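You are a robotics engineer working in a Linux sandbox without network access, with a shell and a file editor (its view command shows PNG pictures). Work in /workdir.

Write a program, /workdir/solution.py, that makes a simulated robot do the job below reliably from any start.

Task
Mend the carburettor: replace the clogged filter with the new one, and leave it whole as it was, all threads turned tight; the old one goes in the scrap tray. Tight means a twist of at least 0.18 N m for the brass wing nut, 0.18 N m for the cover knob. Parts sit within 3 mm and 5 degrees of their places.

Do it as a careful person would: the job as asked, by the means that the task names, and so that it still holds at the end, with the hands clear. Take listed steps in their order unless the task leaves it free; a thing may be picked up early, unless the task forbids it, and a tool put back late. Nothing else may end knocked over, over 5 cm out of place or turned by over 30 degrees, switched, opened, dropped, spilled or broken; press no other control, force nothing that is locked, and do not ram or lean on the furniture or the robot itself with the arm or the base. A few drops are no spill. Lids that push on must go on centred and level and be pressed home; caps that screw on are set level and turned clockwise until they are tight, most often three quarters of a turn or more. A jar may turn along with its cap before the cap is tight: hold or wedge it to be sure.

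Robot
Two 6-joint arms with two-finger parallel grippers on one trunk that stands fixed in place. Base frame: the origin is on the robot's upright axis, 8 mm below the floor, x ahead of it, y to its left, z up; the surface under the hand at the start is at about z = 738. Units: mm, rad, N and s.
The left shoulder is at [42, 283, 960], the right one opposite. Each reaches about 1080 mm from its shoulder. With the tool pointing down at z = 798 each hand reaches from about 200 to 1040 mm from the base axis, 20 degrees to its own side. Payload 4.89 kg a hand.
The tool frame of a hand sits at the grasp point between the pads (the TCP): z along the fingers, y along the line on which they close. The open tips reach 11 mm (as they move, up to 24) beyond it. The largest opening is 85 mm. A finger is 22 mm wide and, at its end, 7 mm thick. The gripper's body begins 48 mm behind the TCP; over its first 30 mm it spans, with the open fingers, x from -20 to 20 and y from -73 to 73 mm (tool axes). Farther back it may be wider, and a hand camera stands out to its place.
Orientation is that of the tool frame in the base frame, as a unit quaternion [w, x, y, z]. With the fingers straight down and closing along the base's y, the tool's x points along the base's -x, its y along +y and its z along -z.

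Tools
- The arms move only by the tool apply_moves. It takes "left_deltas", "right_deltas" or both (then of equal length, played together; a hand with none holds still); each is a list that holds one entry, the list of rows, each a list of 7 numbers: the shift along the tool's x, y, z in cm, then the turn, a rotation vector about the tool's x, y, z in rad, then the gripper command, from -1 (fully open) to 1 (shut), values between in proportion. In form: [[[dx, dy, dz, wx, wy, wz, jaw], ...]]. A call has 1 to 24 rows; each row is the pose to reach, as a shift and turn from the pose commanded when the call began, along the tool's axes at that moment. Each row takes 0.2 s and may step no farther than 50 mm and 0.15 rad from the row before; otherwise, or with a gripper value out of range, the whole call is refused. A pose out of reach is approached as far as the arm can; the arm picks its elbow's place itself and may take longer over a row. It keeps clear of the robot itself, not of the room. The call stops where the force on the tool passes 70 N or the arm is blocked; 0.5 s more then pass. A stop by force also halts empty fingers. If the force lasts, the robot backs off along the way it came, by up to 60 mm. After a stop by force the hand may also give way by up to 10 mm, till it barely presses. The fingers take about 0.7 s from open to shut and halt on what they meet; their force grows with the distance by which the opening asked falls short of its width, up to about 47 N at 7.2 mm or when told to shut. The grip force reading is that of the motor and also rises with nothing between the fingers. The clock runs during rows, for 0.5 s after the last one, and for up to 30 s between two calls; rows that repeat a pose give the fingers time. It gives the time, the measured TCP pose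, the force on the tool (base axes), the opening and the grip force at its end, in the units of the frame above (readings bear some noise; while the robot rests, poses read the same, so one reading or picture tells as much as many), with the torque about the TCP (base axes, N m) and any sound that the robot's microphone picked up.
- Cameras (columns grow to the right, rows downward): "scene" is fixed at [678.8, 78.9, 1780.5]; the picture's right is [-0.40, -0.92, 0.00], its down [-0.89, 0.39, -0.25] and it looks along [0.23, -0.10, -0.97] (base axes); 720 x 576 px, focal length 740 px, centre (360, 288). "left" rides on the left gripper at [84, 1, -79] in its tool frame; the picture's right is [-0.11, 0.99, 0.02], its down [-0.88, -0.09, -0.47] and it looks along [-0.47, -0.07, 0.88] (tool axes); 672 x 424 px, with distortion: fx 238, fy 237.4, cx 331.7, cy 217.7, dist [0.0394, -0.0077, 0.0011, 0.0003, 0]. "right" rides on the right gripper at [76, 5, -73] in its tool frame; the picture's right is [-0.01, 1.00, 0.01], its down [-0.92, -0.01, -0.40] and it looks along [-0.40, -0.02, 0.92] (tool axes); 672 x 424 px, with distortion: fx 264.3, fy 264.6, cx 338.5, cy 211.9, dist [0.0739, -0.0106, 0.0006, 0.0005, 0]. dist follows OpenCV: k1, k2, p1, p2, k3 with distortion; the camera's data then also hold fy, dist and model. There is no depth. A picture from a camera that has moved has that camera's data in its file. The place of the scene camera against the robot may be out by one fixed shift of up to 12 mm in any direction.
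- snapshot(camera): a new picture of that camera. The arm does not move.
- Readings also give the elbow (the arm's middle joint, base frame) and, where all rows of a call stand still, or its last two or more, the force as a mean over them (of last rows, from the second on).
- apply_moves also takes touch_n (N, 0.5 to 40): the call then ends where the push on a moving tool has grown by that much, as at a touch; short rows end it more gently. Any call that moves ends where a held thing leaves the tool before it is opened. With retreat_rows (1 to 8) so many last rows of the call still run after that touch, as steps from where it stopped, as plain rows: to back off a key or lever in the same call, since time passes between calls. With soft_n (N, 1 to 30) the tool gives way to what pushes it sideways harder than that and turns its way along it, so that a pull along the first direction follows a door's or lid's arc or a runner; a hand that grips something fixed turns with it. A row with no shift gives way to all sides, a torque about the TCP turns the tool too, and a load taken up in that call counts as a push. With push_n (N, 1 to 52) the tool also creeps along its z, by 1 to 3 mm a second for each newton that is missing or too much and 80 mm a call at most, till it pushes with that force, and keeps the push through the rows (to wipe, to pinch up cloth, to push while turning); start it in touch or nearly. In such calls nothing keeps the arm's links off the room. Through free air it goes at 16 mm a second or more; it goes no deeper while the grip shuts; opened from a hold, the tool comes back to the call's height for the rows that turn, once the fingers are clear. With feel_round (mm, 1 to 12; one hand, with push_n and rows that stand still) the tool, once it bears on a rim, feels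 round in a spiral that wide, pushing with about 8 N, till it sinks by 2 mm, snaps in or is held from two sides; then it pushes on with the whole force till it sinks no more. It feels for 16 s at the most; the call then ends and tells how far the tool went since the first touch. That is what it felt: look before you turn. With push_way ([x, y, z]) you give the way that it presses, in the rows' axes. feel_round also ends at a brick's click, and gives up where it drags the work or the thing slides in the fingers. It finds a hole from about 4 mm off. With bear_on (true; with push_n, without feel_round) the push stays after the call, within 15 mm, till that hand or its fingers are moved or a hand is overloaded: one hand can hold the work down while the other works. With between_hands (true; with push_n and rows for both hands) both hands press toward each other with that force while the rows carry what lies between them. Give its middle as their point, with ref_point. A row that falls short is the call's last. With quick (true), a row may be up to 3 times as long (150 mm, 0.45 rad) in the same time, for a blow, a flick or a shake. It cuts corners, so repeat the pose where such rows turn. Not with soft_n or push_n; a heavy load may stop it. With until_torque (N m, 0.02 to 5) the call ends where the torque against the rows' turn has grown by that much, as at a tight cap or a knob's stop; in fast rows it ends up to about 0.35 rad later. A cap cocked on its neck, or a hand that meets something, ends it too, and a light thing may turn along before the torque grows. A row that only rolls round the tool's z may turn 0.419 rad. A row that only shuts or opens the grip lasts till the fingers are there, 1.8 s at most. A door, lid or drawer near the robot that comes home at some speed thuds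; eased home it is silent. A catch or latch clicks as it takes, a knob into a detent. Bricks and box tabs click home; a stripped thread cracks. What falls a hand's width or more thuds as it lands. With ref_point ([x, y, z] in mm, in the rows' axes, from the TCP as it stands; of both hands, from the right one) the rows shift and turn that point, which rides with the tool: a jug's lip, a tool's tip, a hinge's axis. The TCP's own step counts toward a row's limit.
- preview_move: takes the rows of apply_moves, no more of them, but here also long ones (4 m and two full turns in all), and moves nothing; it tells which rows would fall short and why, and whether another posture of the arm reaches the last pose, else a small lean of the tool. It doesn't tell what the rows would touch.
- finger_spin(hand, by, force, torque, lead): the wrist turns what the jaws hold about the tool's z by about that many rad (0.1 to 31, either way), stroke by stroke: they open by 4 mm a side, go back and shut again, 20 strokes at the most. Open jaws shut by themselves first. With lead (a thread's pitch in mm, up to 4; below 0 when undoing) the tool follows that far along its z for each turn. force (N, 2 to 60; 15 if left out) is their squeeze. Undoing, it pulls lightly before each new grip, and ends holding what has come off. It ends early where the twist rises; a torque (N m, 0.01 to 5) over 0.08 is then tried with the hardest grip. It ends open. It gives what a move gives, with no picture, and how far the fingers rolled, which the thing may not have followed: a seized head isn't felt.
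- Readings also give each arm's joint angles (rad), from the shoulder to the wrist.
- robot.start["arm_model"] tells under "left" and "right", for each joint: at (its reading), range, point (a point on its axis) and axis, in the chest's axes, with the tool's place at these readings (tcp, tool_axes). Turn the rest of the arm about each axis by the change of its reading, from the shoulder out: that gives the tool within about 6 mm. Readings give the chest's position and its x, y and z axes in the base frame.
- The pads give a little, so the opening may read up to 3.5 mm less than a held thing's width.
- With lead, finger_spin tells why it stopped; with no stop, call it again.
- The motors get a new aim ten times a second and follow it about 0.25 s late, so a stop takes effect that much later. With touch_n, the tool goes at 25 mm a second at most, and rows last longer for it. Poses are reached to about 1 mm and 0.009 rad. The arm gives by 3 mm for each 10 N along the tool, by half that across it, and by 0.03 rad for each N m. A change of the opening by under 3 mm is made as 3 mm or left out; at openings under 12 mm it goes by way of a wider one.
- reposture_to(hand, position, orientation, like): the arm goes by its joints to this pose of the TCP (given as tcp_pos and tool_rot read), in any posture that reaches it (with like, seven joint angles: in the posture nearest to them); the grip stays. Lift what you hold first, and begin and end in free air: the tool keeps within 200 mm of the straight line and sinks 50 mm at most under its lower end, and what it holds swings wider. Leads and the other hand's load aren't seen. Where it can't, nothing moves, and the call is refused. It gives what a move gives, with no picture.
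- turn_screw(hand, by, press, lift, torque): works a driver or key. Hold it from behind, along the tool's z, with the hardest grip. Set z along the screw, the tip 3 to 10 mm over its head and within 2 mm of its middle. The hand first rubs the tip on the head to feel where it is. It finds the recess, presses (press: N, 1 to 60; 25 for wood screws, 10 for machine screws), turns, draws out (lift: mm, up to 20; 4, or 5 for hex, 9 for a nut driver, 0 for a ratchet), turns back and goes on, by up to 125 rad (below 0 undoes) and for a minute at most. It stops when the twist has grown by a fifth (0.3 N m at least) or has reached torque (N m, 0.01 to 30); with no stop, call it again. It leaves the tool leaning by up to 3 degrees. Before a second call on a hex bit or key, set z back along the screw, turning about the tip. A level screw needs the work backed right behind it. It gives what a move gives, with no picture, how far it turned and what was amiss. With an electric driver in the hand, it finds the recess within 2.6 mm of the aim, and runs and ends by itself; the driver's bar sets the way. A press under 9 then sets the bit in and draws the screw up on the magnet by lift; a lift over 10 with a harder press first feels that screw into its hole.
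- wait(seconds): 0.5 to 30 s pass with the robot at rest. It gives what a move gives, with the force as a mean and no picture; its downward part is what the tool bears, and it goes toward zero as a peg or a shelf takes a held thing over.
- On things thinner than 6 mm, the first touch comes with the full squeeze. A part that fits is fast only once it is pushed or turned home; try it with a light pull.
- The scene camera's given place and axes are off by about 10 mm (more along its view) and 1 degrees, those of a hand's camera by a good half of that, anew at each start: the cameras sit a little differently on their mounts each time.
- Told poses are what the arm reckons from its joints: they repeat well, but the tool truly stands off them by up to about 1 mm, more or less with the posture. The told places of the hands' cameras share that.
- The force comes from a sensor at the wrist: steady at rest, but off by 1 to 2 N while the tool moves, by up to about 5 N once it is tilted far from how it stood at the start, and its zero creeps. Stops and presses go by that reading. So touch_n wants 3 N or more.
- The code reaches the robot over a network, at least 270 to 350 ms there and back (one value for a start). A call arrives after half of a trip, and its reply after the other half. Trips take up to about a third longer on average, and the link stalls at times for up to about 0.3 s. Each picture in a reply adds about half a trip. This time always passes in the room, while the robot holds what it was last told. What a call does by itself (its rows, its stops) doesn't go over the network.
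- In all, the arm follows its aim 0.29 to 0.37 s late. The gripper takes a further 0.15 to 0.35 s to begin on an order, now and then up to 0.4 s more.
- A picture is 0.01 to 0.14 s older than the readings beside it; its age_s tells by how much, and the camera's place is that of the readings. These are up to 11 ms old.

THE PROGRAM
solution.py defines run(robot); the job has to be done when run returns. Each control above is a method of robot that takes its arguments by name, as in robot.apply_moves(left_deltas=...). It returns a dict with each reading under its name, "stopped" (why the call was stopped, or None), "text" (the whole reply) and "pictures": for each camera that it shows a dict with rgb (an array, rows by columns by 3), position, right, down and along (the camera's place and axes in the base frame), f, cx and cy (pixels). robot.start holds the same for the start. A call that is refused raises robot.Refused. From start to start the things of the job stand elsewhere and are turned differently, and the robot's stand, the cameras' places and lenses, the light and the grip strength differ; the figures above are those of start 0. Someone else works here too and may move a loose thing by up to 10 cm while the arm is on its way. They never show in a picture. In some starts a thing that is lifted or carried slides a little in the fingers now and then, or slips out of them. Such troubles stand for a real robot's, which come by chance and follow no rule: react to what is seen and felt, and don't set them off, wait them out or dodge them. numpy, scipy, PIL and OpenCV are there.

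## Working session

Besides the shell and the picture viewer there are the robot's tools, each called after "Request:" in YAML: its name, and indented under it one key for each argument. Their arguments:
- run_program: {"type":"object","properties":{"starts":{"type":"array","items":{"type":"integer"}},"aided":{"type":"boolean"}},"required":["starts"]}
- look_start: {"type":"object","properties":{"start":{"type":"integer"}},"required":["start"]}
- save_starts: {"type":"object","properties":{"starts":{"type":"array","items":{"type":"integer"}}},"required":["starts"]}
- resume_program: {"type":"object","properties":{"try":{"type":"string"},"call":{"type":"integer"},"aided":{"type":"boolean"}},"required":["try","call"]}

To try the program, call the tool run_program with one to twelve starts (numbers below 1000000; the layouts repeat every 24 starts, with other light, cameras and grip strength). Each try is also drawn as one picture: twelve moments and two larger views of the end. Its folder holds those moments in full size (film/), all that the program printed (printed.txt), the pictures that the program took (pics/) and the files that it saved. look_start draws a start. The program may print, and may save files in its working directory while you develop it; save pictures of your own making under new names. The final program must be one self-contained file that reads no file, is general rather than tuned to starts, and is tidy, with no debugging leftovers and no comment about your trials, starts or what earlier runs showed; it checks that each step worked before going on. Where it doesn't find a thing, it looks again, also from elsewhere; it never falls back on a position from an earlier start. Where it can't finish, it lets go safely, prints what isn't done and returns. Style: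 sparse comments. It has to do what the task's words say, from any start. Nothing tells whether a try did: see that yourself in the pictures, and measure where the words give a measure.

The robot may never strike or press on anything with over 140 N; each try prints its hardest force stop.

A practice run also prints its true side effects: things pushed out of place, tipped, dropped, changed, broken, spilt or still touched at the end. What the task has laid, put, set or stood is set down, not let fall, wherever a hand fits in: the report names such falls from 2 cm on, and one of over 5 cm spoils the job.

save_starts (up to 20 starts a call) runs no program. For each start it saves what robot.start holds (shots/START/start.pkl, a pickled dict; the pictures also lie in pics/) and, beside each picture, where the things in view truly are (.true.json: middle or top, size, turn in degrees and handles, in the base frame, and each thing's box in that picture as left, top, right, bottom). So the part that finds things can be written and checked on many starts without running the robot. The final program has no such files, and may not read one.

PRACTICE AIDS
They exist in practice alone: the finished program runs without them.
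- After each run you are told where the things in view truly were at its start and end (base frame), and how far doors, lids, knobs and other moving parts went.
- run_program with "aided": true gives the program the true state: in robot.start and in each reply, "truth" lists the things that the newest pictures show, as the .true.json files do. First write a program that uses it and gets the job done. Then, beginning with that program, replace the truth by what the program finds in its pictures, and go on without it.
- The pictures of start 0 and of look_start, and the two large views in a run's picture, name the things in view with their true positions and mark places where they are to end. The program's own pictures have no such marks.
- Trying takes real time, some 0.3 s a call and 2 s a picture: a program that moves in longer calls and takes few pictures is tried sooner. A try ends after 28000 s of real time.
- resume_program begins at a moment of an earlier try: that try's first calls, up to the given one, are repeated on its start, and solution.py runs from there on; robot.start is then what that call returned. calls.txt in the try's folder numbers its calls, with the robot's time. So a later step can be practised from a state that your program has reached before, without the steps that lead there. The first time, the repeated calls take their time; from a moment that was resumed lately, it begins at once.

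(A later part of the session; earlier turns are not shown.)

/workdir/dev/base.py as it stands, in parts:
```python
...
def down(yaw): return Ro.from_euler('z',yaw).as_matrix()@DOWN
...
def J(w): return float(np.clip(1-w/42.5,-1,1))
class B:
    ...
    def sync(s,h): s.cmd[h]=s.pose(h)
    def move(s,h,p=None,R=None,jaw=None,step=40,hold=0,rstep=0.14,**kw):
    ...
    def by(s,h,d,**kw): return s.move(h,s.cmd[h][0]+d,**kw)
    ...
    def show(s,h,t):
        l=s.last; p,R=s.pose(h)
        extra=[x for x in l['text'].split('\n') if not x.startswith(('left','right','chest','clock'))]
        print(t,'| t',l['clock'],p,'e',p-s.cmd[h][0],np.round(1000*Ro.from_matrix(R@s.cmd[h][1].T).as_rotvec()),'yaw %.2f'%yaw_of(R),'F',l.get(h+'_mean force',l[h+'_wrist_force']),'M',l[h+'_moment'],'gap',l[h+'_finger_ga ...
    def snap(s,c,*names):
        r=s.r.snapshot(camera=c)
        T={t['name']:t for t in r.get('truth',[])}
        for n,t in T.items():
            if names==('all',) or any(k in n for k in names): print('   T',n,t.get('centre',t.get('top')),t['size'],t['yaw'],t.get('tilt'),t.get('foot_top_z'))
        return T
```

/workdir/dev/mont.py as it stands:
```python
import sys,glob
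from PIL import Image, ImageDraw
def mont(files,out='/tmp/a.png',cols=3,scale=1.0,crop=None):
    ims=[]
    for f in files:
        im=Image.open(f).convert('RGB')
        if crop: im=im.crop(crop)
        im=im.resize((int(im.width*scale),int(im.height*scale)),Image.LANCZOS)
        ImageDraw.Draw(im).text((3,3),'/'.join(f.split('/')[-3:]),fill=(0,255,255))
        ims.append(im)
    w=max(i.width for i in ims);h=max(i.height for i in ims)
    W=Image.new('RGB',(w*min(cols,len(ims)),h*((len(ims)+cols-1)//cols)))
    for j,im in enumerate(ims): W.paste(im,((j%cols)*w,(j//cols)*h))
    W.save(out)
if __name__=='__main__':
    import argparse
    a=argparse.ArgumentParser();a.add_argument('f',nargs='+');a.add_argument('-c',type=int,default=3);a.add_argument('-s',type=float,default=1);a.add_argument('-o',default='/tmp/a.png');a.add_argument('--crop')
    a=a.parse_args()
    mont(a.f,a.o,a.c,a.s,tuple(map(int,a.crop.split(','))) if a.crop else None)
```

```bash
cd /workdir; ls runs; cat runs/004*/printed.txt | cut -c1-400
```

```text
003_start0
004_start0
mv[857.   22.6 929.7]  | t 158.2 [856.9  22.6 930.1] e [-0.1  0.   0.4] [0. 0. 0.] yaw 2.35 F [-0.06, -0.24, -0.53] M [0.04, -0.01, -0.01] gap 45.9 0.1 
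mv[857.   22.6 929.7]  | t 159.2 [857.   22.6 930.1] e [0.  0.  0.4] [0. 0. 0.] yaw 2.35 F [-0.11, -0.19, -0.51] M [0.05, -0.02, -0.02] gap 45.9 0.0 
mv[857.   22.6 929.7]  | t 160.3 [857.   22.6 930.1] e [0.  0.  0.4] [0. 0. 0.] yaw 2.35 F [-0.08, -0.17, -0.52] M [0.01, -0.03, -0.01] gap 45.9 0.0 
mv[857.   22.6 929.7]  | t 161.4 [857.   22.6 930.1] e [0.  0.  0.4] [0. 0. 0.] yaw 2.35 F [-0.06, -0.14, -0.48] M [0.07, -0.02, -0.01] gap 45.9 0.1 
mv[857.3  22.6 929.7]  | t 162.5 [856.9  22.6 930.1] e [-0.4  0.   0.4] [0. 0. 0.] yaw 2.35 F [-0.1, 0.2, -0.5] M [-0.02, -0.04, -0.01] gap 45.9 0.1 
mv[857.6  22.6 929.7]  | t 163.6 [857.   22.6 930.1] e [-0.6  0.   0.4] [0. 0. 0.] yaw 2.35 F [0.0, -0.1, -0.2] M [0.02, -0.02, -0.01] gap 45.9 0.1 
mv[857.6  22.9 929.7]  | t 164.7 [856.9  22.6 930.1] e [-0.7 -0.3  0.4] [0. 0. 0.] yaw 2.35 F [-0.1, -0.1, -0.2] M [0.02, -0.03, -0.01] gap 45.9 0.1 
mv[857.6  22.6 929.7]  | t 165.7 [857.   22.6 930.1] e [-0.6  0.   0.4] [0. 0. 0.] yaw 2.35 F [-0.1, 0.1, -0.5] M [-0.01, -0.04, 0.0] gap 45.9 0.1 
mv[857.6  22.6 930. ]  | t 166.8 [857.   22.6 930.1] e [-0.6  0.   0.1] [0. 0. 0.] yaw 2.35 F [0.1, -0.2, -0.3] M [0.02, -0.01, -0.01] gap 45.9 0.1 
mv[857.6  22.6 931. ]  | t 167.9 [857.6  22.5 931.4] e [ 0.  -0.1  0.4] [0. 0. 0.] yaw 2.35 F [-0.2, -0.4, -0.3] M [0.06, -0.05, 0.0] gap 45.9 0.0 
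mv[857.6  22.6 932. ]  | t 169.0 [857.4  22.5 932.6] e [-0.2 -0.1  0.6] [0. 0. 0.] yaw 2.35 F [-0.1, 0.4, -0.4] M [-0.07, -0.02, -0.01] gap 45.9 0.2 
mv[857.6  22.6 933. ]  | t 170.1 [857.3  22.6 933.5] e [-0.3  0.   0.5] [0. 0. 0.] yaw 2.35 F [0.2, 0.6, -0.7] M [-0.08, 0.01, -0.01] gap 45.9 0.1 
mv[857.6  22.6 932. ]  | t 171.2 [857.3  22.6 932.5] e [-0.3  0.   0.5] [0. 0. 0.] yaw 2.35 F [0.5, -0.2, 0.1] M [0.03, 0.06, 0.0] gap 45.9 0.0 
mv[857.6  22.6 931. ]  | t 172.2 [857.2  22.7 931.6] e [-0.4  0.1  0.6] [0. 0. 0.] yaw 2.35 F [0.6, 0.1, 0.2] M [-0.02, 0.08, 0.01] gap 45.9 0.1 
mv[857.6  22.6 930. ]  | t 173.3 [857.4  22.5 930.6] e [-0.2 -0.1  0.6] [0. 0. 0.] yaw 2.35 F [0.8, 0.5, 0.7] M [-0.08, 0.11, 0.01] gap 45.9 0.0 
mv[857.6  22.6 930. ]  | t 174.4 [857.4  22.5 930.6] e [-0.2 -0.1  0.6] [0. 0. 0.] yaw 2.35 F [0.42, 0.46, 0.66] M [-0.06, 0.08, 0.0] gap 45.9 0.1 
mv[857.6  22.6 930. ]  | t 175.5 [857.4  22.5 930.5] e [-0.2 -0.1  0.5] [0. 0. 0.] yaw 2.35 F [0.43, 0.53, 0.6] M [-0.05, 0.05, 0.0] gap 45.9 0.0 
mv[857.6  22.6 935. ]  | t 178.0 [857.4  22.6 935.3] e [-0.2  0.   0.3] [0. 0. 0.] yaw 2.35 F [-0.21, -0.25, -0.28] M [0.04, -0.06, -0.01] gap 45.9 0.2 
mv[857.6  22.6 930. ]  | t 180.5 [857.3  22.7 930.7] e [-0.3  0.1  0.7] [0. 0. 0.] yaw 2.35 F [0.53, 0.39, 0.41] M [-0.08, 0.06, 0.01] gap 45.9 0.1 
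mv[857.6  22.6 935. ]  | t 183.0 [857.4  22.6 935.1] e [-0.2  0.   0.1] [0. 0. 0.] yaw 2.35 F [0.06, 0.16, -0.04] M [-0.04, -0.01, -0.01] gap 45.9 0.0 
mv[857.6  22.6 930. ]  | t 185.4 [857.3  22.7 930.3] e [-0.3  0.1  0.3] [0. 0. 0.] yaw 2.35 F [-0.2, 0.1, 0.34] M [0.03, -0.07, 0.0] gap 45.9 0.1 
mv[857.6  22.6 935. ] {'touch_n': 5} | t 186.5 [857.6  22.6 935.5] e [0.  0.  0.5] [0. 0. 0.] yaw 2.35 F [0.9, 0.0, 0.1] M [0.0, 0.12, -0.01] gap 45.9 0.1 
mv[857.6  22.6 930. ] {'touch_n': 5} | t 187.6 [857.4  22.8 930. ] e [-0.2  0.2  0. ] [0. 0. 0.] yaw 2.35 F [0.4, -0.1, 0.9] M [0.02, 0.05, -0.01] gap 45.9 0.1 
mv[857.6  22.6 935. ] {'touch_n': 5} | t 188.7 [857.7  22.5 935.6] e [ 0.1 -0.1  0.6] [0. 0. 0.] yaw 2.35 F [0.1, 0.1, -0.2] M [0.0, 0.0, 0.0] gap 45.9 0.0 
mv[857.6  22.6 930. ] {'touch_n': 5} | t 189.8 [857.6  22.8 930.4] e [0.  0.2 0.4] [0. 0. 0.] yaw 2.35 F [0.1, -0.1, 0.4] M [0.02, 0.0, 0.01] gap 45.9 0.2 
wait | t 192.6 [857.8  22.8 930.3] e [0.2 0.2 0.3] [0. 0. 0.] yaw 2.35 F [0.16, -0.05, 0.34] M [-0.02, 0.0, 0.01] gap 45.9 0.0 
18.417831659317017
mv[857.  22. 904.]  | t 193.7 [857.   21.7 904.4] e [ 0.  -0.3  0.4] [ 4. -2. -2.] yaw 2.34 F [0.3, -0.2, 0.4] M [0.03, 0.04, -0.01] gap 45.9 0.1 
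spin {'by': -31, 'force': 20, 'lead': -1.0} | t 240.6 [857.2  22.1 911.8] e [0.2 0.1 7.8] [ 5.  7. -4.] yaw 2.34 F [-0.2, 0.3, -0.7] M [-0.04, -0.04, -0.01] gap 33.3 46.1 ['fingers rolled: -9.425', 'strokes: 4', 'stopped: it has come off its thread and is still held']
   T cover knob [857.0, 22.0, 893.0] [33.0, 33.0, 19.0] 45.0 0 [884.0, 903.0]
85.48371315002441
mv[857.2  22.1 936.8] {'touch_n': 10} | t 242.9 [856.8  21.8 936.3] e [-0.4 -0.3 -0.5] [0. 0. 0.] yaw 2.34 F [0.3, -0.4, -0.4] M [0.06, 0.05, 0.0] gap 33.3 45.8 
   T mower carburettor [857.0, 22.0, 811.0] [155.0, 124.0, 146.0] -107.0 0 [738.0, 884.0]
   T new filter [864.0, 320.0, 773.0] [60.0, 60.0, 52.0] -8.0 0 [747.0, 799.0]
   T air filter cover [857.0, 22.0, 832.0] [80.0, 80.0, 83.0] -107.0 0 [790.0, 873.0]
   T cover knob [857.0, 22.0, 918.0] [33.0, 33.0, 19.0] 45.0 0 [908.0, 927.0]
   T scrap tray [1010.0, -253.0, 753.0] [169.0, 121.0, 30.0] -66.0 0 [738.0, 768.0]
   T air cleaner board [942.0, 347.0, 743.0] [239.0, 201.0, 9.0] -66.0 0 [738.0, 747.0]
   T air cleaner leaflet [1271.0, 76.0, 871.0] [420.0, 193.0, 265.0] -87.0 0 [738.0, 1003.0]
```

```bash
cd /workdir && tail -3 runs/004*/calls.txt; cat dev/base.py - > solution.py <<'E'
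def run(robot):
    import time
    t0=time.time()
    b=B(robot); h='left'
    b.move(h,[857,22,945],down(0.9))
    b.move(h,[857,22,945],down(-0.3)); b.snap(h)
    b.move(h,[800,60,945]); b.snap(h)
    b.move(h,[720,130,945])
    b.move(h,[720,130,780]); b.snap(h,'knob')
    b.by(h,[0,0,-20],touch_n=4); b.snap(h,'knob')
    b.move(h,jaw=J(50),hold=1)
    b.by(h,[0,0,60]); b.snap(h,'knob')
    b.move(h,[720,130,935],jaw=J(75))
    b.move(h,[857,22,935]); b.snap(h)
    b.move(h,[857,22,877]); b.snap(h)
    b.move(h,jaw=1,hold=1); b.snap(h)
    b.by(h,[0,0,3],touch_n=20,hold=3); b.snap(h,'cover')
    b.by(h,[0,0,20],touch_n=20,hold=3); b.snap(h,'cover')
    print(robot.preview_move(left_deltas=[[[0,0,-z,0,0,0,1] for z in range(1,11)]]))
    b.move(h,[857,22,952],touch_n=10); b.snap(h,'all'); b.snap('right','all')
    print(time.time()-t0)
E
```

```text
49 240.8 s snapshot
50 242.9 s apply_moves
51 243.2 s snapshot
```

Request:
resume_program:
  try: "004_start0"
  call: 50
  aided: true

```text
start 0: the program ran to its end; ended at 278 s after 28 calls; force stops 0; side effects: ac cover is still touched; picture: runs/005_start0/film.png
truly, at the start (base frame, mm): mower carburettor middle [858.0, 23.0, 811.0], turned -107.0 degrees; new filter middle [864.0, 320.0, 773.0], turned -8.0 degrees; air filter cover middle [858.0, 23.0, 832.0], turned -107.0 degrees; cover knob middle [858.0, 23.0, 883.0], turned -107.0 degrees; scrap tray top [1010.0, -253.0, 742.0], turned -66.0 degrees; air cleaner board middle [942.0, 347.0, 743.0], turned -66.0 degrees
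truly, at the end (base frame, mm): mower carburettor middle [857.0, 22.0, 811.0], turned -107.0 degrees; new filter middle [864.0, 320.0, 773.0], turned -8.0 degrees; filter end plate middle [857.0, 22.0, 846.0], turned -107.0 degrees; air filter cover middle [857.0, 22.0, 907.0], turned -107.0 degrees; cover knob middle [721.0, 129.0, 747.0], turned -106.0 degrees; clogged filter middle [857.0, 22.0, 816.0], turned -107.0 degrees; scrap tray top [1010.0, -253.0, 742.0], turned -66.0 degrees; scrap tray middle [1010.0, -253.0, 753.0], turned -66.0 degrees; air cleaner board middle [942.0, 347.0, 743.0], turned -66.0 degrees; air cleaner leaflet middle [1271.0, 76.0, 871.0], turned -87.0 degrees
op_z': [747.0, 799.0]}, {'name': 'air filter cover', 'centre': [858.0, 22.0, 855.0], 'size': [80.0, 80.0, 83.0], 'yaw': -107.0, 'tilt': 0, 'foot_top_z': [813.0, 897.0]}, {'name': 'cover knob', 'centre': [721.0, 129.0, 747.0], 'size': [33.0, 33.0, 19.0], 'yaw': -106.0, 'tilt': 0, 'foot_top_z': [738.0, 757.0]}, {'name': 'scrap tray', 'top': [1010.0, -253.0, 742.0], 'size': [157.0, 110.0], 'yaw': -66.0}, {'name': 'scrap tray', 'centre': [1010.0, -253.0, 753.0], 'size': [169.0, 121.0, 30.0], 'yaw': -66.0, 'tilt': 0, 'foot_top_z': [738.0, 768.0]}, {'name': 'air cleaner board', 'centre': [942.0, 347.0, 743.0], 'size': [239.0, 201.0, 9.0], 'yaw': -66.0, 'tilt': 0, 'foot_top_z': [738.0, 747.0]}, {'name': 'air cleaner leaflet', 'centre': [1271.0, 76.0, 871.0], 'size': [420.0, 193.0, 265.0], 'yaw': -87.0, 'tilt': 0, 'foot_top_z': [738.0, 1003.0]}], 'pictures': {}}
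mv[857.  22. 952.] {'touch_n': 10} | t 277.4 [856.9  22.4 952.4] e [-0.1  0.4  0.4] [0. 0. 0.] yaw -0.30 F [0.5, -0.2, -0.8] M [0.03, 0.06, 0.0] gap 47.9 46.4 
   T mower carburettor [857.0, 22.0, 811.0] [155.0, 124.0, 146.0] -107.0 0 [738.0, 884.0]
   T new filter [864.0, 320.0, 773.0] [60.0, 60.0, 52.0] -8.0 0 [747.0, 799.0]
   T air filter cover [857.0, 22.0, 907.0] [80.0, 80.0, 83.0] -107.0 0 [865.0, 949.0]
   T cover knob [721.0, 129.0, 747.0] [33.0, 33.0, 19.0] -106.0 0 [738.0, 757.0]
   T clogged filter [857.0, 22.0, 816.0] [60.0, 60.0, 52.0] -107.0 0 [790.0, 842.0]
   T scrap tray [1010.0, -253.0, 753.0] [169.0, 121.0, 30.0] -66.0 0 [738.0, 768.0]
   T air cleaner board [942.0, 347.0, 743.0] [239.0, 201.0, 9.0] -66.0 0 [738.0, 747.0]
   T air cleaner leaflet [1271.0, 76.0, 871.0] [420.0, 193.0, 265.0] -87.0 0 [738.0, 1003.0]
   T mower carburettor [857.0, 22.0, 811.0] [155.0, 124.0, 146.0] -107.0 0 [738.0, 884.0]
   T new filter [864.0, 320.0, 773.0] [60.0, 60.0, 52.0] -8.0 0 [747.0, 799.0]
   T filter end plate [857.0, 22.0, 846.0] [60.0, 60.0, 8.0] -107.0 0 [842.0, 850.0]
   T air filter cover [857.0, 22.0, 907.0] [80.0, 80.0, 83.0] -107.0 0 [865.0, 949.0]
   T cover knob [721.0, 129.0, 747.0] [33.0, 33.0, 19.0] -106.0 0 [738.0, 757.0]
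   T clogged filter [857.0, 22.0, 816.0] [60.0, 60.0, 52.0] -107.0 0 [790.0, 842.0]
   T scrap tray [1010.0, -253.0, 753.0] [169.0, 121.0, 30.0] -66.0 0 [738.0, 768.0]
   T air cleaner board [942.0, 347.0, 743.0] [239.0, 201.0, 9.0] -66.0 0 [738.0, 747.0]
   T air cleaner leaflet [1271.0, 76.0, 871.0] [420.0, 193.0, 265.0] -87.0 0 [738.0, 1003.0]
37.93856644630432
```

```bash
cd /workdir; ls runs; cat runs/005*/printed.txt | cut -c1-900|head -24; tail -3 runs/005*/calls.txt; ls runs/005*/pics/*.png
```

```text
003_start0
004_start0
005_start0
mv[857.  22. 945.]  | t 246.0 [856.9  22.1 944.7] e [-0.1  0.1 -0.3] [2. 1. 0.] yaw 0.90 F [0.4, 0.7, 0.4] M [-0.1, 0.03, -0.01] gap 33.3 45.8 
mv[857.  22. 945.]  | t 248.7 [857.   22.  944.9] e [ 0.   0.  -0.1] [ 2. -0.  5.] yaw -0.30 F [0.5, -0.1, -0.5] M [0.02, 0.07, 0.0] gap 33.3 46.4 
mv[800.  60. 945.]  | t 250.4 [800.3  59.8 944.9] e [ 0.3 -0.2 -0.1] [ 2. -0.  7.] yaw -0.29 F [1.3, -0.8, -0.3] M [0.12, 0.17, -0.01] gap 33.3 46.2 
mv[720. 130. 945.]  | t 252.5 [719.7 129.9 945.4] e [-0.3 -0.1  0.4] [-0. -2.  1.] yaw -0.30 F [0.5, -0.3, -0.3] M [0.04, 0.06, 0.01] gap 33.3 46.1 
mv[720. 130. 780.]  | t 254.3 [720.3 129.8 779.7] e [ 0.3 -0.2 -0.3] [-0. -2. -1.] yaw -0.30 F [0.2, 0.2, 0.5] M [-0.01, 0.01, 0.0] gap 33.3 46.5 
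   T cover knob [721.0, 130.0, 761.0] [33.0, 33.0, 19.0] -106.0 0 [752.0, 770.0]
mv[720. 130. 760.] {'touch_n': 4} | t 256.6 [720.6 129.4 765.9] e [ 0.6 -0.6  5.9] [-0. -2.  1.] yaw -0.30 F [0.5, -0.1, 0.7] M [0.02, 0.05, 0.01] gap 33.3 46.3 ["stopped in row 1 (left hand): the force on the tool changed by as much as was asked; the commanded pose now lies on the row's line, as far along as the tool got"]
   T cover knob [721.0, 129.0, 747.0] [33.0, 33.0, 19.0] -106.0 0 [738.0, 757.0]
mv[720.6 129.4 765.9]  | t 258.9 [720.7 129.4 765.9] e [0.1 0.  0. ] [0. 0. 0.] yaw -0.30 F [0.22, -0.25, 0.98] M [0.01, 0.05, 0.01] gap 50.2 0.0 
mv[720.6 129.4 825.9]  | t 260.2 [720.7 129.4 825.6] e [ 0.1  0.  -0.3] [0. 0. 0.] yaw -0.30 F [0.5, -0.5, 0.4] M [0.09, 0.05, -0.01] gap 50.2 0.1 
   T cover knob [721.0, 129.0, 747.0] [33.0, 33.0, 19.0] -106.0 0 [738.0, 757.0]
mv[720. 130. 935.]  | t 262.2 [719.7 130.1 935.4] e [-0.3  0.1  0.4] [ 0.  0. -2.] yaw -0.30 F [0.5, -0.2, 0.0] M [0.04, 0.05, -0.01] gap 74.9 0.1 
mv[857.  22. 935.]  | t 264.3 [857.3  22.4 934.9] e [ 0.3  0.4 -0.1] [ 0.  0. -2.] yaw -0.30 F [0.0, -0.2, 0.6] M [0.03, -0.01, 0.0] gap 74.9 0.1 
mv[857.  22. 877.]  | t 266.0 [856.2  21.9 877.2] e [-0.8 -0.1  0.2] [ 0.  0. -2.] yaw -0.30 F [0.4, -0.3, 0.7] M [0.05, 0.04, 0.0] gap 74.9 0.0 
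mv[857.  22. 877.]  | t 268.9 [856.9  22.6 877. ] e [-0.1  0.6  0. ] [0. 0. 0.] yaw -0.30 F [0.28, -0.18, 0.59] M [0.04, 0.03, -0.01] gap 47.9 46.5 
mv[857.  22. 880.] {'touch_n': 20} | t 271.1 [856.9  22.4 879.7] e [-0.1  0.4 -0.3] [0. 0. 0.] yaw -0.30 F [0.23, -0.18, -0.94] M [0.03, 0.02, -0.01] gap 47.9 46.1 
   T air filter cover [857.0, 22.0, 834.0] [80.0, 80.0, 83.0] -107.0 0 [793.0, 876.0]
   T cover knob [721.0, 129.0, 747.0] [33.0, 33.0, 19.0] -106.0 0 [738.0, 757.0]
mv[857.  22. 900.] {'touch_n': 20} | t 273.8 [857.2  22.3 900.4] e [0.2 0.3 0.4] [0. 0. 0.] yaw -0.30 F [0.54, -0.18, -0.64] M [0.02, 0.08, -0.01] gap 47.9 46.6 
   T air filter cover [858.0, 22.0, 855.0] [80.0, 80.0, 83.0] -107.0 0 [813.0, 897.0]
   T cover knob [721.0, 129.0, 747.0] [33.0, 33.0, 19.0] -106.0 0 [738.0, 757.0]
{'stopped': None, 'text': 'left hand would fall short: row 8, 9, 10 (row 8: joint 3 at its end (1 is at the shoulder); short by 11.0 mm and 0.0 rad; no clear posture reaches the last pose from here; it does with the tool turned by [0.244, -0.471, 0.0] rad about the base axes)', 'left hand would fall short': 'row 8, 9, 10 (row 8: joint 3 at its end (1 is at the shoulder); short by 11.0 mm and 0.0 rad; no clear posture reaches the last pose from here; it does with the tool turned by [0.244, -0.471, 0.0] rad about the base axes)', 'truth': [{'name': 'mower carburettor', 'centre': [857.0, 22.0, 811.0], 'size': [155.0, 124.0, 146.0], 'yaw': -107.0, 'tilt': 0, 'foot_top_z': [738.0, 884.0]}, {'name': 'new filter', 'centre': [864.0, 320.0, 773.0], 'size': [60.0, 60.0, 52.0], 'yaw': -8.0, 'tilt': 0, 'foot_top_z': [747.0, 799.0]}, {'name': 'air filter cover', 'centre': [858.0, 22.0, 855.0], 'size'
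mv[857.  22. 952.] {'touch_n': 10} | t 277.4 [856.9  22.4 952.4] e [-0.1  0.4  0.4] [0. 0. 0.] yaw -0.30 F [0.5, -0.2, -0.8] M [0.03, 0.06, 0.0] gap 47.9 46.4 
   T mower carburettor [857.0, 22.0, 811.0] [155.0, 124.0, 146.0] -107.0 0 [738.0, 884.0]
76 277.4 s apply_moves
77 277.7 s snapshot
78 278.1 s snapshot
runs/005_start0/pics/066_left.png
runs/005_start0/pics/068_left.png
runs/005_start0/pics/072_left.png
runs/005_start0/pics/074_left.png
runs/005_start0/pics/077_left.png
runs/005_start0/pics/080_left.png
runs/005_start0/pics/082_left.png
runs/005_start0/pics/085_left.png
runs/005_start0/pics/087_left.png
runs/005_start0/pics/089_left.png
runs/005_start0/pics/092_left.png
runs/005_start0/pics/093_right.png
```

```bash
cd /workdir && python3 dev/mont.py runs/005_start0/pics/0{66,68,77,85,92,93}_*.png -c 2; cat dev/base.py - > solution.py <<'E'
def run(robot):
    import time
    t0=time.time()
    b=B(robot); h='left'
    R=down(-0.3)
    b.move(h,[847,26,960],R,touch_n=5)
    b.move(h,[847,26,978],R,touch_n=5)
    b.move(h,[720,22,985],R); b.snap(h,'all')
    b.move(h,[720,10,835],R)
    b.by(h,[0,0,-20],touch_n=4); b.snap(h,'cover')
    b.move(h,jaw=J(85),hold=1)
    b.move(h,[720,10,920]); b.snap(h,'all')
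    b.move(h,[857,22,920]); b.snap(h)
    b.move(h,[857,22,880]); T=b.snap(h,'nut')
    b.move(h,[857,22,880],down(1.27)); b.snap(h)
    b.move(h,[857,22,920],down(2.8)); b.snap(h)
    R=down(2.8)@Ro.from_euler('y',-0.6).as_matrix(); print(R)
    if R[0,2]<0: R=down(2.8)@Ro.from_euler('y',0.6).as_matrix()
    b.move(h,[857,22,900],R); b.snap(h)
    b.move(h,[857,22,920],down(2.8))
    b.move(h,[857,22,920],down(1.2))
    b.move(h,[857,22,920],down(-0.3))
    R=down(-0.3)@Ro.from_euler('y',-0.6).as_matrix()
    if R[0,2]<0: R=down(-0.3)@Ro.from_euler('y',0.6).as_matrix()
    b.move(h,[867,19,895],R); b.snap(h)
    b.move(h,[857,22,920],down(-0.3))
    print(time.time()-t0)
E
```

```text
(no output)
```

View /tmp/a.png

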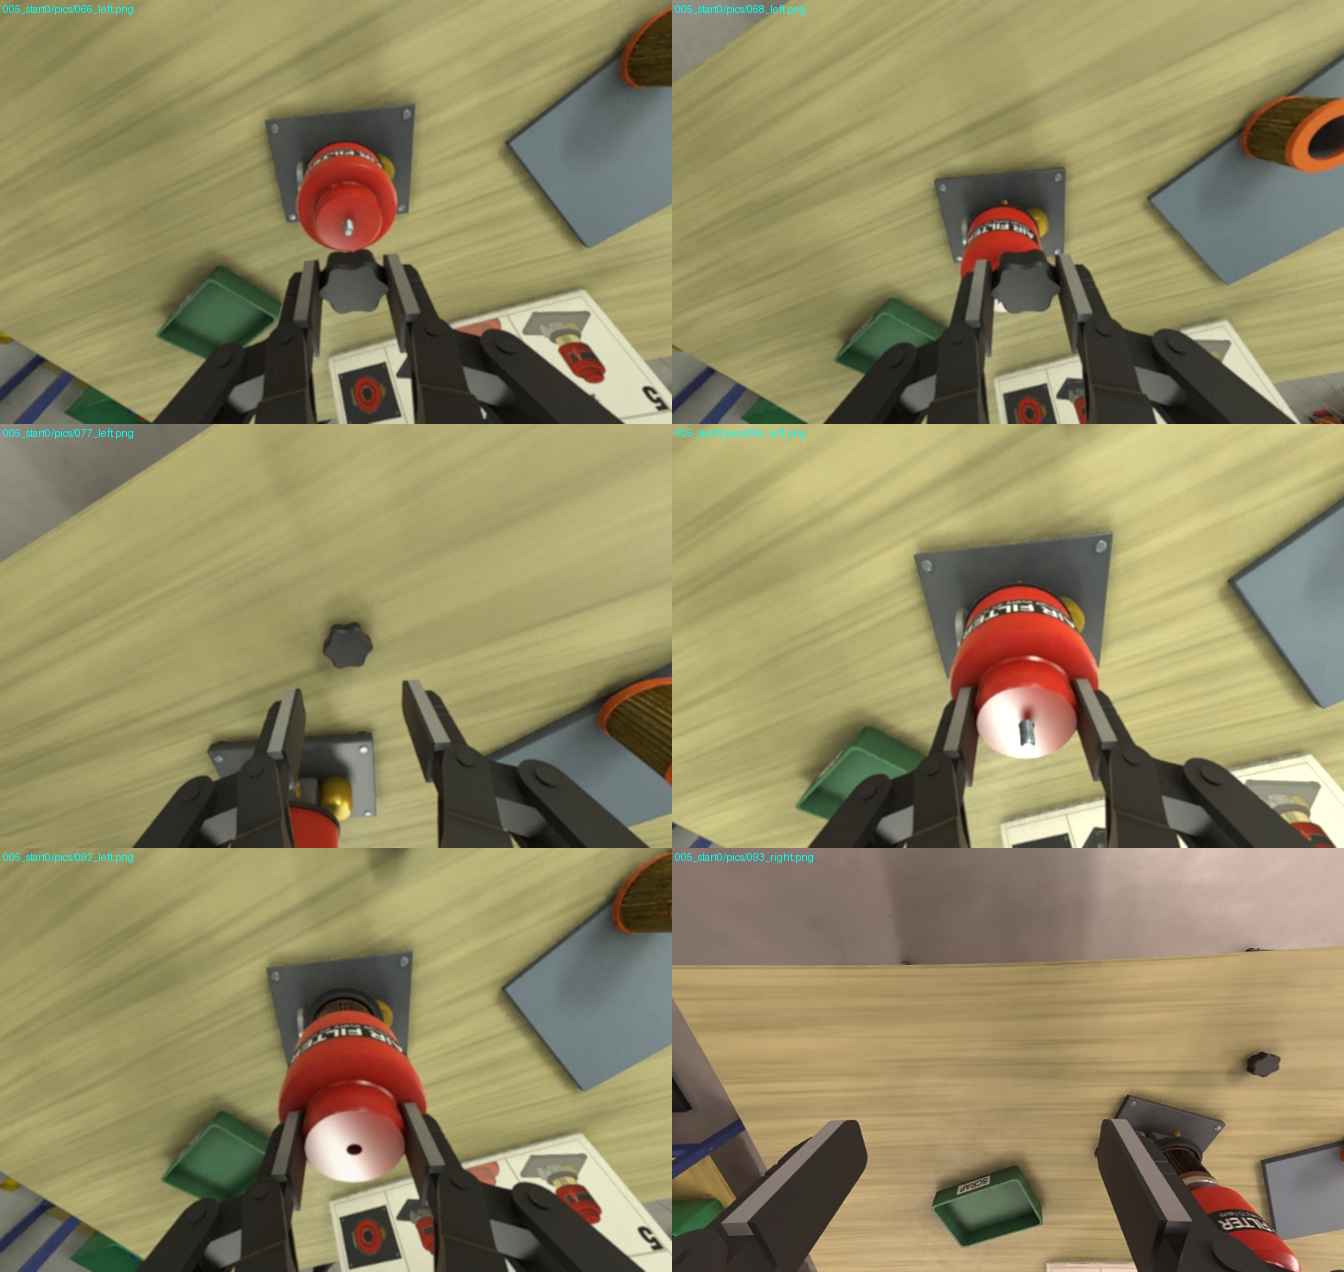

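Request:
resume_program:
  try: "005_start0"
  call: 76
  aided: true

```text
start 0: the program ran to its end; ended at 316 s after 26 calls; force stops 0; side effects: none; picture: runs/006_start0/film.png
truly, at the start (base frame, mm): mower carburettor middle [858.0, 23.0, 811.0], turned -107.0 degrees; new filter middle [864.0, 320.0, 773.0], turned -8.0 degrees; air filter cover middle [858.0, 23.0, 832.0], turned -107.0 degrees; cover knob middle [858.0, 23.0, 883.0], turned -107.0 degrees; scrap tray top [1010.0, -253.0, 742.0], turned -66.0 degrees; air cleaner board middle [942.0, 347.0, 743.0], turned -66.0 degrees
truly, at the end (base frame, mm): mower carburettor middle [857.0, 22.0, 811.0], turned -107.0 degrees; new filter middle [864.0, 320.0, 773.0], turned -8.0 degrees; filter end plate middle [857.0, 22.0, 846.0], turned -107.0 degrees; air filter cover middle [721.0, 9.0, 780.0], turned -107.0 degrees; brass wing nut middle [857.0, 22.0, 858.0], turned -107.0 degrees; cover knob middle [721.0, 129.0, 747.0], turned -106.0 degrees; clogged filter middle [857.0, 22.0, 816.0], turned -107.0 degrees; scrap tray top [1010.0, -253.0, 742.0], turned -66.0 degrees; scrap tray middle [1010.0, -253.0, 753.0], turned -66.0 degrees; air cleaner board middle [942.0, 347.0, 743.0], turned -66.0 degrees; air cleaner leaflet middle [1271.0, 76.0, 871.0], turned -87.0 degrees
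.3 0.1] [0. 0. 0.] yaw -0.30 F [0.5, -0.5, -0.6] M [0.07, 0.06, -0.01] gap 85.1 0.2 
   T mower carburettor [857.0, 22.0, 811.0] [155.0, 124.0, 146.0] -107.0 0 [738.0, 884.0]
   T new filter [864.0, 320.0, 773.0] [60.0, 60.0, 52.0] -8.0 0 [747.0, 799.0]
   T filter end plate [857.0, 22.0, 846.0] [60.0, 60.0, 8.0] -107.0 0 [842.0, 850.0]
   T air filter cover [721.0, 9.0, 780.0] [80.0, 80.0, 83.0] -107.0 0 [738.0, 822.0]
   T brass wing nut [857.0, 22.0, 858.0] [35.0, 17.0, 17.0] -107.0 0 [850.0, 867.0]
   T cover knob [721.0, 129.0, 747.0] [33.0, 33.0, 19.0] -106.0 0 [738.0, 757.0]
   T clogged filter [857.0, 22.0, 816.0] [60.0, 60.0, 52.0] -107.0 0 [790.0, 842.0]
   T scrap tray [1010.0, -253.0, 753.0] [169.0, 121.0, 30.0] -66.0 0 [738.0, 768.0]
   T air cleaner board [942.0, 347.0, 743.0] [239.0, 201.0, 9.0] -66.0 0 [738.0, 747.0]
mv[857.  22. 920.]  | t 291.7 [857.2  22.1 920. ] e [0.2 0.1 0. ] [ 0.  0. -2.] yaw -0.30 F [-0.7, -0.3, -0.1] M [0.05, -0.11, 0.0] gap 85.1 0.0 
mv[857.  22. 880.]  | t 293.3 [856.7  22.  879.1] e [-0.3  0.  -0.9] [ 0.  0. -2.] yaw -0.30 F [0.1, 0.5, -0.1] M [-0.06, 0.0, 0.0] gap 85.1 0.0 
   T brass wing nut [857.0, 22.0, 858.0] [35.0, 17.0, 17.0] -107.0 0 [850.0, 867.0]
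mv[857.  22. 880.]  | t 297.0 [856.7  22.3 879.3] e [-0.3  0.3 -0.7] [-3.  0.  4.] yaw 1.27 F [0.2, -0.7, -0.2] M [0.11, 0.02, 0.0] gap 85.1 0.0 
mv[857.  22. 920.]  | t 300.5 [857.4  23.2 918.3] e [ 0.4  1.2 -1.7] [ -6.   1. -49.] yaw 2.75 F [0.2, -0.3, 0.3] M [0.04, 0.01, -0.01] gap 85.1 0.0 
[[ 0.78 -0.33 -0.53]
 [-0.28 -0.94  0.19]
 [-0.56  0.   -0.83]]
mv[857.  22. 900.]  | t 302.8 [857.2  22.9 899.1] e [ 0.2  0.9 -0.9] [ -4.   2. -54.] yaw 2.75 F [0.1, 1.9, 2.6] M [-0.15, 0.13, -0.11] gap 85.1 0.0 
mv[857.  22. 920.]  | t 305.1 [856.8  23.  919. ] e [-0.2  1.  -1. ] [ -2.   2. -51.] yaw 2.75 F [0.0, -0.2, -0.1] M [0.03, -0.01, -0.01] gap 85.1 0.1 
mv[857.  22. 920.]  | t 308.4 [857.   22.7 918.2] e [ 0.   0.7 -1.8] [  1.   3. -48.] yaw 1.15 F [0.0, 0.4, 0.1] M [-0.05, -0.02, 0.0] gap 85.1 0.1 
mv[857.  22. 920.]  | t 311.5 [856.9  22.7 918.6] e [-0.1  0.7 -1.4] [  1.   4. -50.] yaw -0.35 F [0.3, 0.0, -0.2] M [0.0, 0.03, -0.01] gap 85.1 0.1 
mv[867.  19. 895.]  | t 313.4 [866.8  19.2 893.5] e [-0.2  0.2 -1.5] [ -5.   3. -49.] yaw -0.34 F [-0.5, 1.8, 1.4] M [-0.17, 0.0, -0.08] gap 85.1 0.1 
mv[857.  22. 920.]  | t 315.9 [856.6  23.2 918. ] e [-0.4  1.2 -2. ] [ -2.   2. -48.] yaw -0.35 F [0.3, -0.2, 0.2] M [0.03, 0.02, 0.0] gap 85.1 0.1 
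32.11049938201904
```

```bash
cd /workdir; cat runs/006*/printed.txt | cut -c1-200|head -24; tail -1 runs/006*/calls.txt; python3 dev/mont.py $(ls runs/006*/pics/*.png | tail -7 | tail -6) -c 3 --crop 170,60,520,400 -s 1.8
```

```text
mv[847.  26. 960.] {'touch_n': 5} | t 278.8 [846.9  25.7 959.7] e [-0.1 -0.3 -0.3] [-0. -2.  1.] yaw -0.30 F [0.5, -0.1, -1.0] M [0.03, 0.05, -0.01] gap 47.9 46.4 
mv[847.  26. 978.] {'touch_n': 5} | t 280.4 [847.2  25.6 977. ] e [ 0.2 -0.4 -1. ] [-0. -2.  1.] yaw -0.30 F [0.2, -0.6, -1.3] M [0.09, 0.02, -0.01] gap 47.9 46.5 
mv[720.  22. 985.]  | t 282.1 [720.1  22.5 983.7] e [ 0.1  0.5 -1.3] [-0. -2.  1.] yaw -0.30 F [0.5, 0.1, -0.9] M [0.0, 0.08, 0.0] gap 47.9 46.5 
   T mower carburettor [857.0, 22.0, 811.0] [155.0, 124.0, 146.0] -107.0 0 [738.0, 884.0]
   T new filter [864.0, 320.0, 773.0] [60.0, 60.0, 52.0] -8.0 0 [747.0, 799.0]
   T air filter cover [721.0, 22.0, 939.0] [80.0, 80.0, 83.0] -107.0 0 [897.0, 980.0]
   T cover knob [721.0, 129.0, 747.0] [33.0, 33.0, 19.0] -106.0 0 [738.0, 757.0]
   T scrap tray [1010.0, -253.0, 742.0] [157.0, 110.0] -66.0 None None
mv[720.  10. 835.]  | t 284.2 [719.8   9.9 834.5] e [-0.2 -0.1 -0.5] [-1. -4. -3.] yaw -0.30 F [0.6, 0.1, 0.4] M [-0.01, 0.08, -0.01] gap 47.9 46.5 
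mv[720.  10. 815.] {'touch_n': 4} | t 285.8 [720.3   9.5 825. ] e [ 0.3 -0.5 10. ] [-0. -2.  1.] yaw -0.30 F [0.2, 0.2, 1.6] M [-0.03, 0.05, 0.0] gap 47.9 46.3 ["stopped in row 1 (left hand): the forc
   T air filter cover [721.0, 9.0, 780.0] [80.0, 80.0, 83.0] -107.0 0 [738.0, 822.0]
   T cover knob [721.0, 129.0, 747.0] [33.0, 33.0, 19.0] -106.0 0 [738.0, 757.0]
mv[720.3   9.5 825. ]  | t 288.1 [720.3   9.4 825. ] e [ 0.  -0.1  0. ] [0. 0. 0.] yaw -0.30 F [0.64, -0.17, 0.71] M [0.02, 0.06, 0.0] gap 85.1 0.0 
mv[720.  10. 920.]  | t 289.6 [720.3  10.3 920.1] e [0.3 0.3 0.1] [0. 0. 0.] yaw -0.30 F [0.5, -0.5, -0.6] M [0.07, 0.06, -0.01] gap 85.1 0.2 
   T mower carburettor [857.0, 22.0, 811.0] [155.0, 124.0, 146.0] -107.0 0 [738.0, 884.0]
   T new filter [864.0, 320.0, 773.0] [60.0, 60.0, 52.0] -8.0 0 [747.0, 799.0]
   T filter end plate [857.0, 22.0, 846.0] [60.0, 60.0, 8.0] -107.0 0 [842.0, 850.0]
   T air filter cover [721.0, 9.0, 780.0] [80.0, 80.0, 83.0] -107.0 0 [738.0, 822.0]
   T brass wing nut [857.0, 22.0, 858.0] [35.0, 17.0, 17.0] -107.0 0 [850.0, 867.0]
   T cover knob [721.0, 129.0, 747.0] [33.0, 33.0, 19.0] -106.0 0 [738.0, 757.0]
   T clogged filter [857.0, 22.0, 816.0] [60.0, 60.0, 52.0] -107.0 0 [790.0, 842.0]
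   T scrap tray [1010.0, -253.0, 753.0] [169.0, 121.0, 30.0] -66.0 0 [738.0, 768.0]
   T air cleaner board [942.0, 347.0, 743.0] [239.0, 201.0, 9.0] -66.0 0 [738.0, 747.0]
mv[857.  22. 920.]  | t 291.7 [857.2  22.1 920. ] e [0.2 0.1 0. ] [ 0.  0. -2.] yaw -0.30 F [-0.7, -0.3, -0.1] M [0.05, -0.11, 0.0] gap 85.1 0.0 
102 315.9 s apply_moves
```

View /tmp/a.png

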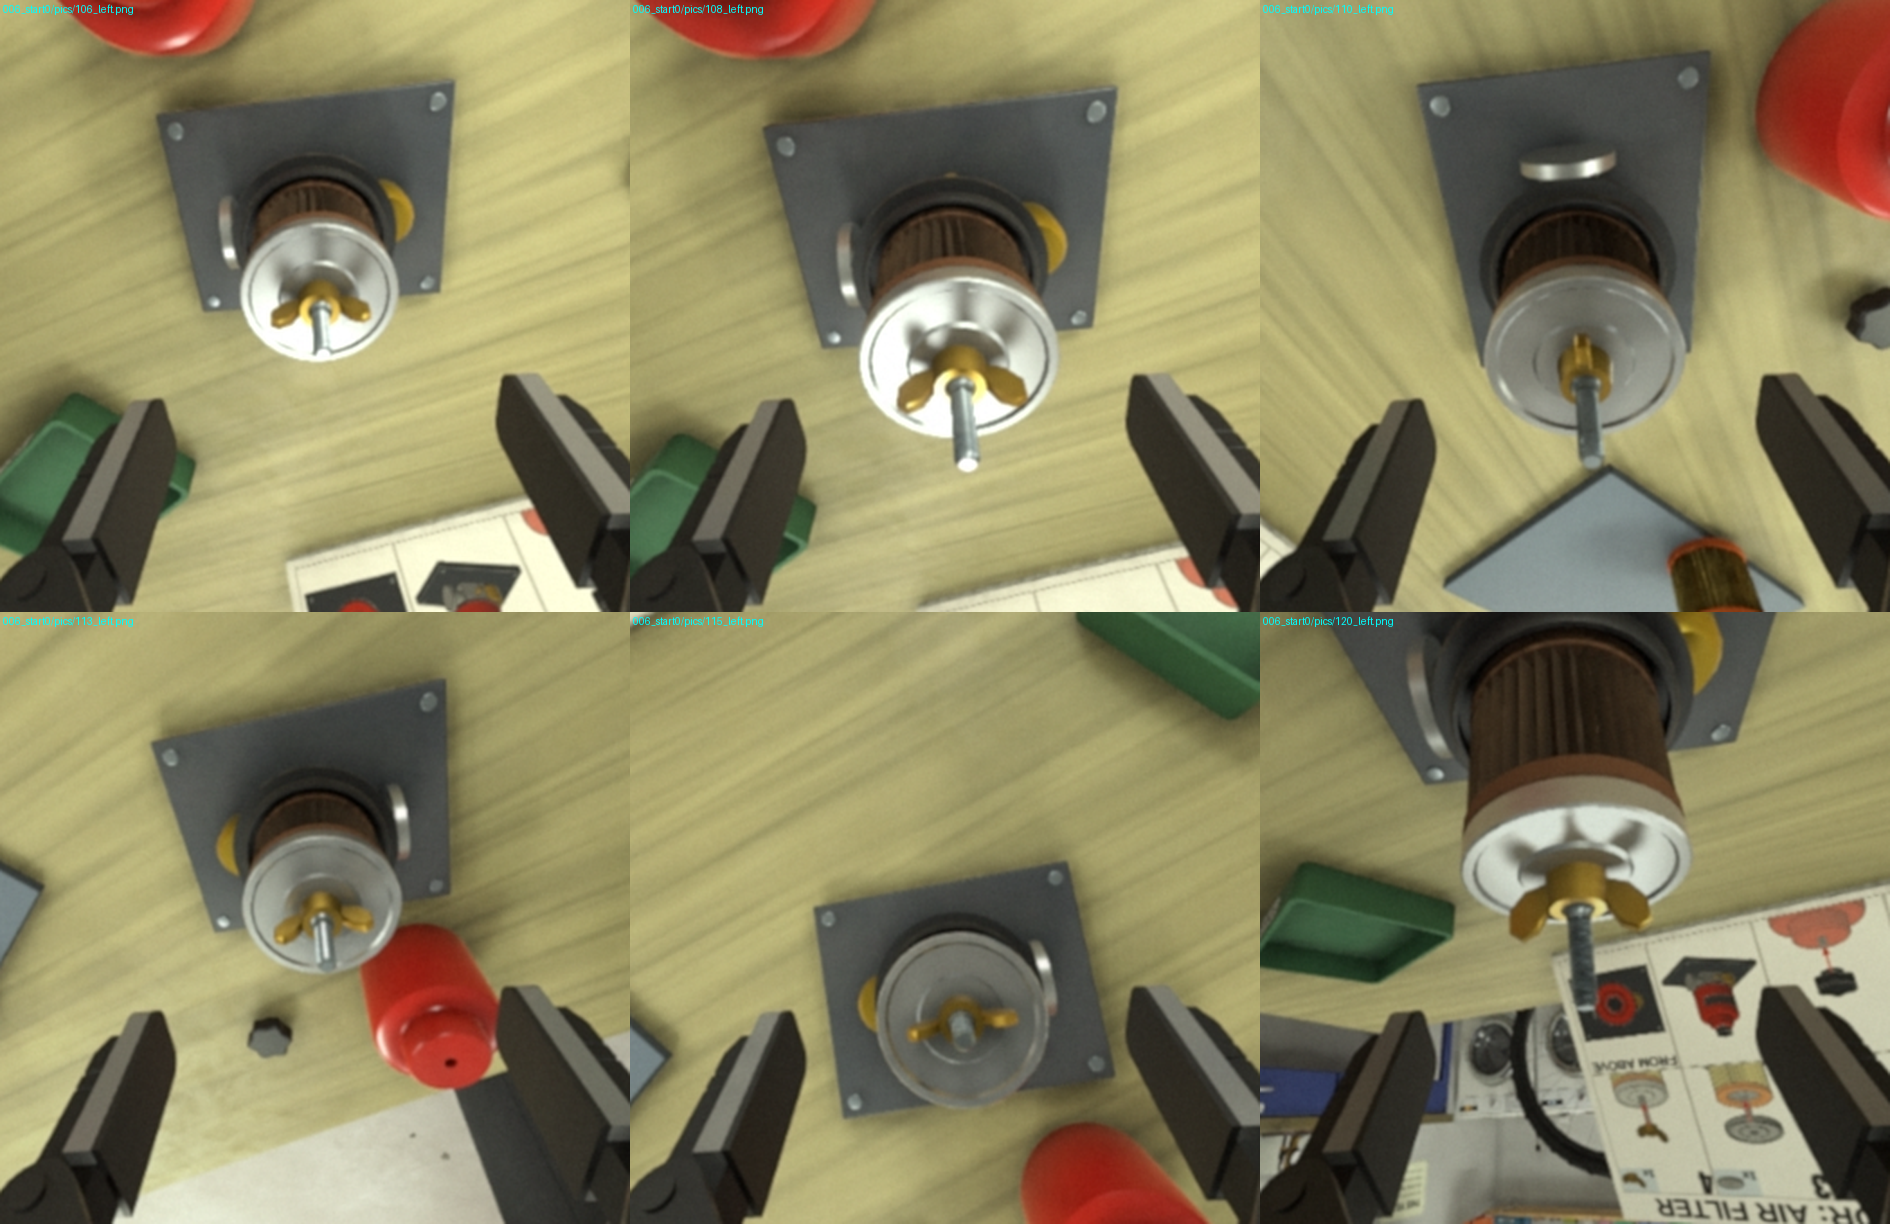

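```bash
cd /workdir && cat >> dev/base.py <<'E'
def roll(b,h,ang,dz=0,jaw=None,rs=0.4,pre=0,**kw):
    if jaw is not None: b.jaw[h]=jaw
    n=int(np.ceil(abs(ang)/rs))
    rows=[[0,0,0,0,0,0,b.jaw[h]]]*pre+[[0,0,-dz*k/n/10,0,0,ang*k/n,b.jaw[h]] for k in range(1,n+1)]
    b.last=b.r.apply_moves(**{h+'_deltas':[rows]},**kw)
    p,R=b.cmd[h]; b.cmd[h]=(p-R[:,2]*dz,R@Ro.from_euler('z',ang).as_matrix())
    b.show(h,'roll %.2f %s q6 %.2f'%(ang,kw,b.last[h+'_joint angles'][6]))
    if b.last['stopped'] or 'push_n' in kw or 'soft_n' in kw: b.sync(h)
E
cat dev/base.py - > solution.py <<'E'
def run(robot):
    import time
    t0=time.time()
    b=B(robot); h='left'
    R=down(np.radians(-107+180))
    b.move(h,[857.3,22.2,900],R,jaw=J(44))
    b.move(h,[857.3,22.2,876],touch_n=5); b.snap(h,'nut')
    b.move(h,jaw=1,hold=1); b.snap(h,'nut')
    roll(b,h,-1.0,dz=0.16,rs=0.1,until_torque=0.8); b.snap(h,'nut','carb')
    roll(b,h,np.pi,jaw=J(44),pre=1)
    for i in range(14):
        roll(b,h,-np.pi,dz=0.5,jaw=1,pre=1)
        if i%2==1:
            b.by(h,[0,0,1.0],hold=2)
            b.snap(h,'nut','carb')
            if b.last[h+'_mean force'][2]>-1.5: break
            b.by(h,[0,0,-1.0])
        roll(b,h,np.pi,jaw=J(44),pre=1)
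    print(time.time()-t0)
E
```

```text
(no output)
```

Request:
resume_program:
  try: "006_start0"
  call: 102
  aided: true

```text
start 0: the program ran to its end; ended at 343 s after 13 calls; force stops 0; side effects: ac nut is still touched; picture: runs/007_start0/film.png
truly, at the start (base frame, mm): mower carburettor middle [858.0, 23.0, 811.0], turned -107.0 degrees; new filter middle [864.0, 320.0, 773.0], turned -8.0 degrees; air filter cover middle [858.0, 23.0, 832.0], turned -107.0 degrees; cover knob middle [858.0, 23.0, 883.0], turned -107.0 degrees; scrap tray top [1010.0, -253.0, 742.0], turned -66.0 degrees; air cleaner board middle [942.0, 347.0, 743.0], turned -66.0 degrees
truly, at the end (base frame, mm): mower carburettor middle [857.0, 22.0, 811.0], turned -107.0 degrees; new filter middle [864.0, 320.0, 773.0], turned -8.0 degrees; filter end plate middle [857.0, 22.0, 846.0], turned -107.0 degrees; air filter cover middle [721.0, 9.0, 780.0], turned -107.0 degrees; brass wing nut middle [857.0, 22.0, 860.0], turned -49.0 degrees; cover knob middle [721.0, 129.0, 747.0], turned -106.0 degrees; clogged filter middle [857.0, 22.0, 816.0], turned -107.0 degrees; scrap tray top [1010.0, -253.0, 742.0], turned -66.0 degrees; scrap tray middle [1010.0, -253.0, 753.0], turned -66.0 degrees; air cleaner board middle [942.0, 347.0, 743.0], turned -66.0 degrees; air cleaner leaflet middle [1271.0, 76.0, 871.0], turned -87.0 degrees
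mv[857.3  22.2 900. ]  | t 319.2 [857.5  22.  900.7] e [ 0.2 -0.2  0.7] [-2.  3.  0.] yaw 1.27 F [0.1, -0.8, 0.3] M [0.11, 0.0, 0.0] gap 44.6 0.1 
mv[857.3  22.2 876. ] {'touch_n': 5} | t 321.0 [857.8  22.  876.3] e [ 0.5 -0.2  0.3] [-2.  3. -4.] yaw 1.27 F [-0.1, -0.3, 0.3] M [0.06, -0.03, 0.01] gap 43.9 0.1 
   T brass wing nut [857.0, 22.0, 858.0] [35.0, 17.0, 17.0] -107.0 0 [850.0, 867.0]
mv[857.3  22.2 876. ]  | t 323.4 [857.5  22.1 876.4] e [ 0.2 -0.1  0.4] [-4.  5. -4.] yaw 1.27 F [-0.88, -0.08, 0.44] M [0.08, 0.04, 0.01] gap 15.5 46.8 
   T brass wing nut [857.0, 22.0, 858.0] [35.0, 17.0, 17.0] -107.0 0 [850.0, 867.0]
roll -1.00 {'until_torque': 0.8} q6 2.58 | t 326.7 [857.7  22.1 876.6] e [ 0.4  -0.1   0.44] [-2.  5. -6.] yaw 2.27 F [-4.3, 2.1, 1.0] M [0.01, 0.04, -0.02] gap 15.5 46.7 
   T mower carburettor [857.0, 22.0, 811.0] [155.0, 124.0, 146.0] -107.0 0 [738.0, 884.0]
   T brass wing nut [857.0, 22.0, 858.0] [35.0, 17.0, 17.0] -50.0 0 [850.0, 867.0]
roll 3.14 {} q6 -0.56 | t 330.8 [858.2  21.9 876.6] e [ 0.9  -0.3   0.44] [-2.  1. -3.] yaw -0.87 F [-0.2, 0.1, 0.2] M [-0.01, -0.04, -0.01] gap 44.6 0.1 
roll -3.14 {} q6 2.59 | t 334.3 [856.7  22.8 877.1] e [-0.6   0.6   0.44] [3. 1. 3.] yaw 2.28 F [-3.0, 3.5, 0.3] M [0.11, 0.08, -0.04] gap 15.5 46.9 
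roll 3.14 {} q6 -0.56 | t 338.0 [857.6  21.9 877.2] e [ 0.3  -0.3   0.54] [ 0.  0. -6.] yaw -0.87 F [0.6, 0.0, 0.7] M [-0.01, 0.08, -0.01] gap 44.6 0.2 
roll -3.14 {} q6 2.59 | t 341.3 [856.9  22.7 877.9] e [-0.4   0.5   0.74] [3. 5. 3.] yaw 2.28 F [-3.0, 3.9, 1.4] M [0.06, 0.09, -0.03] gap 15.5 47.0 
mv[857.3  22.2 878.2]  | t 342.8 [856.9  22.7 877.9] e [-0.4   0.5  -0.26] [4. 5. 5.] yaw 2.28 F [-2.52, 3.41, 1.25] M [0.15, 0.12, -0.03] gap 15.5 47.0 
   T mower carburettor [857.0, 22.0, 811.0] [155.0, 124.0, 146.0] -107.0 0 [738.0, 884.0]
   T brass wing nut [857.0, 22.0, 860.0] [35.0, 17.0, 17.0] -49.0 0 [851.0, 868.0]
29.943129539489746
```

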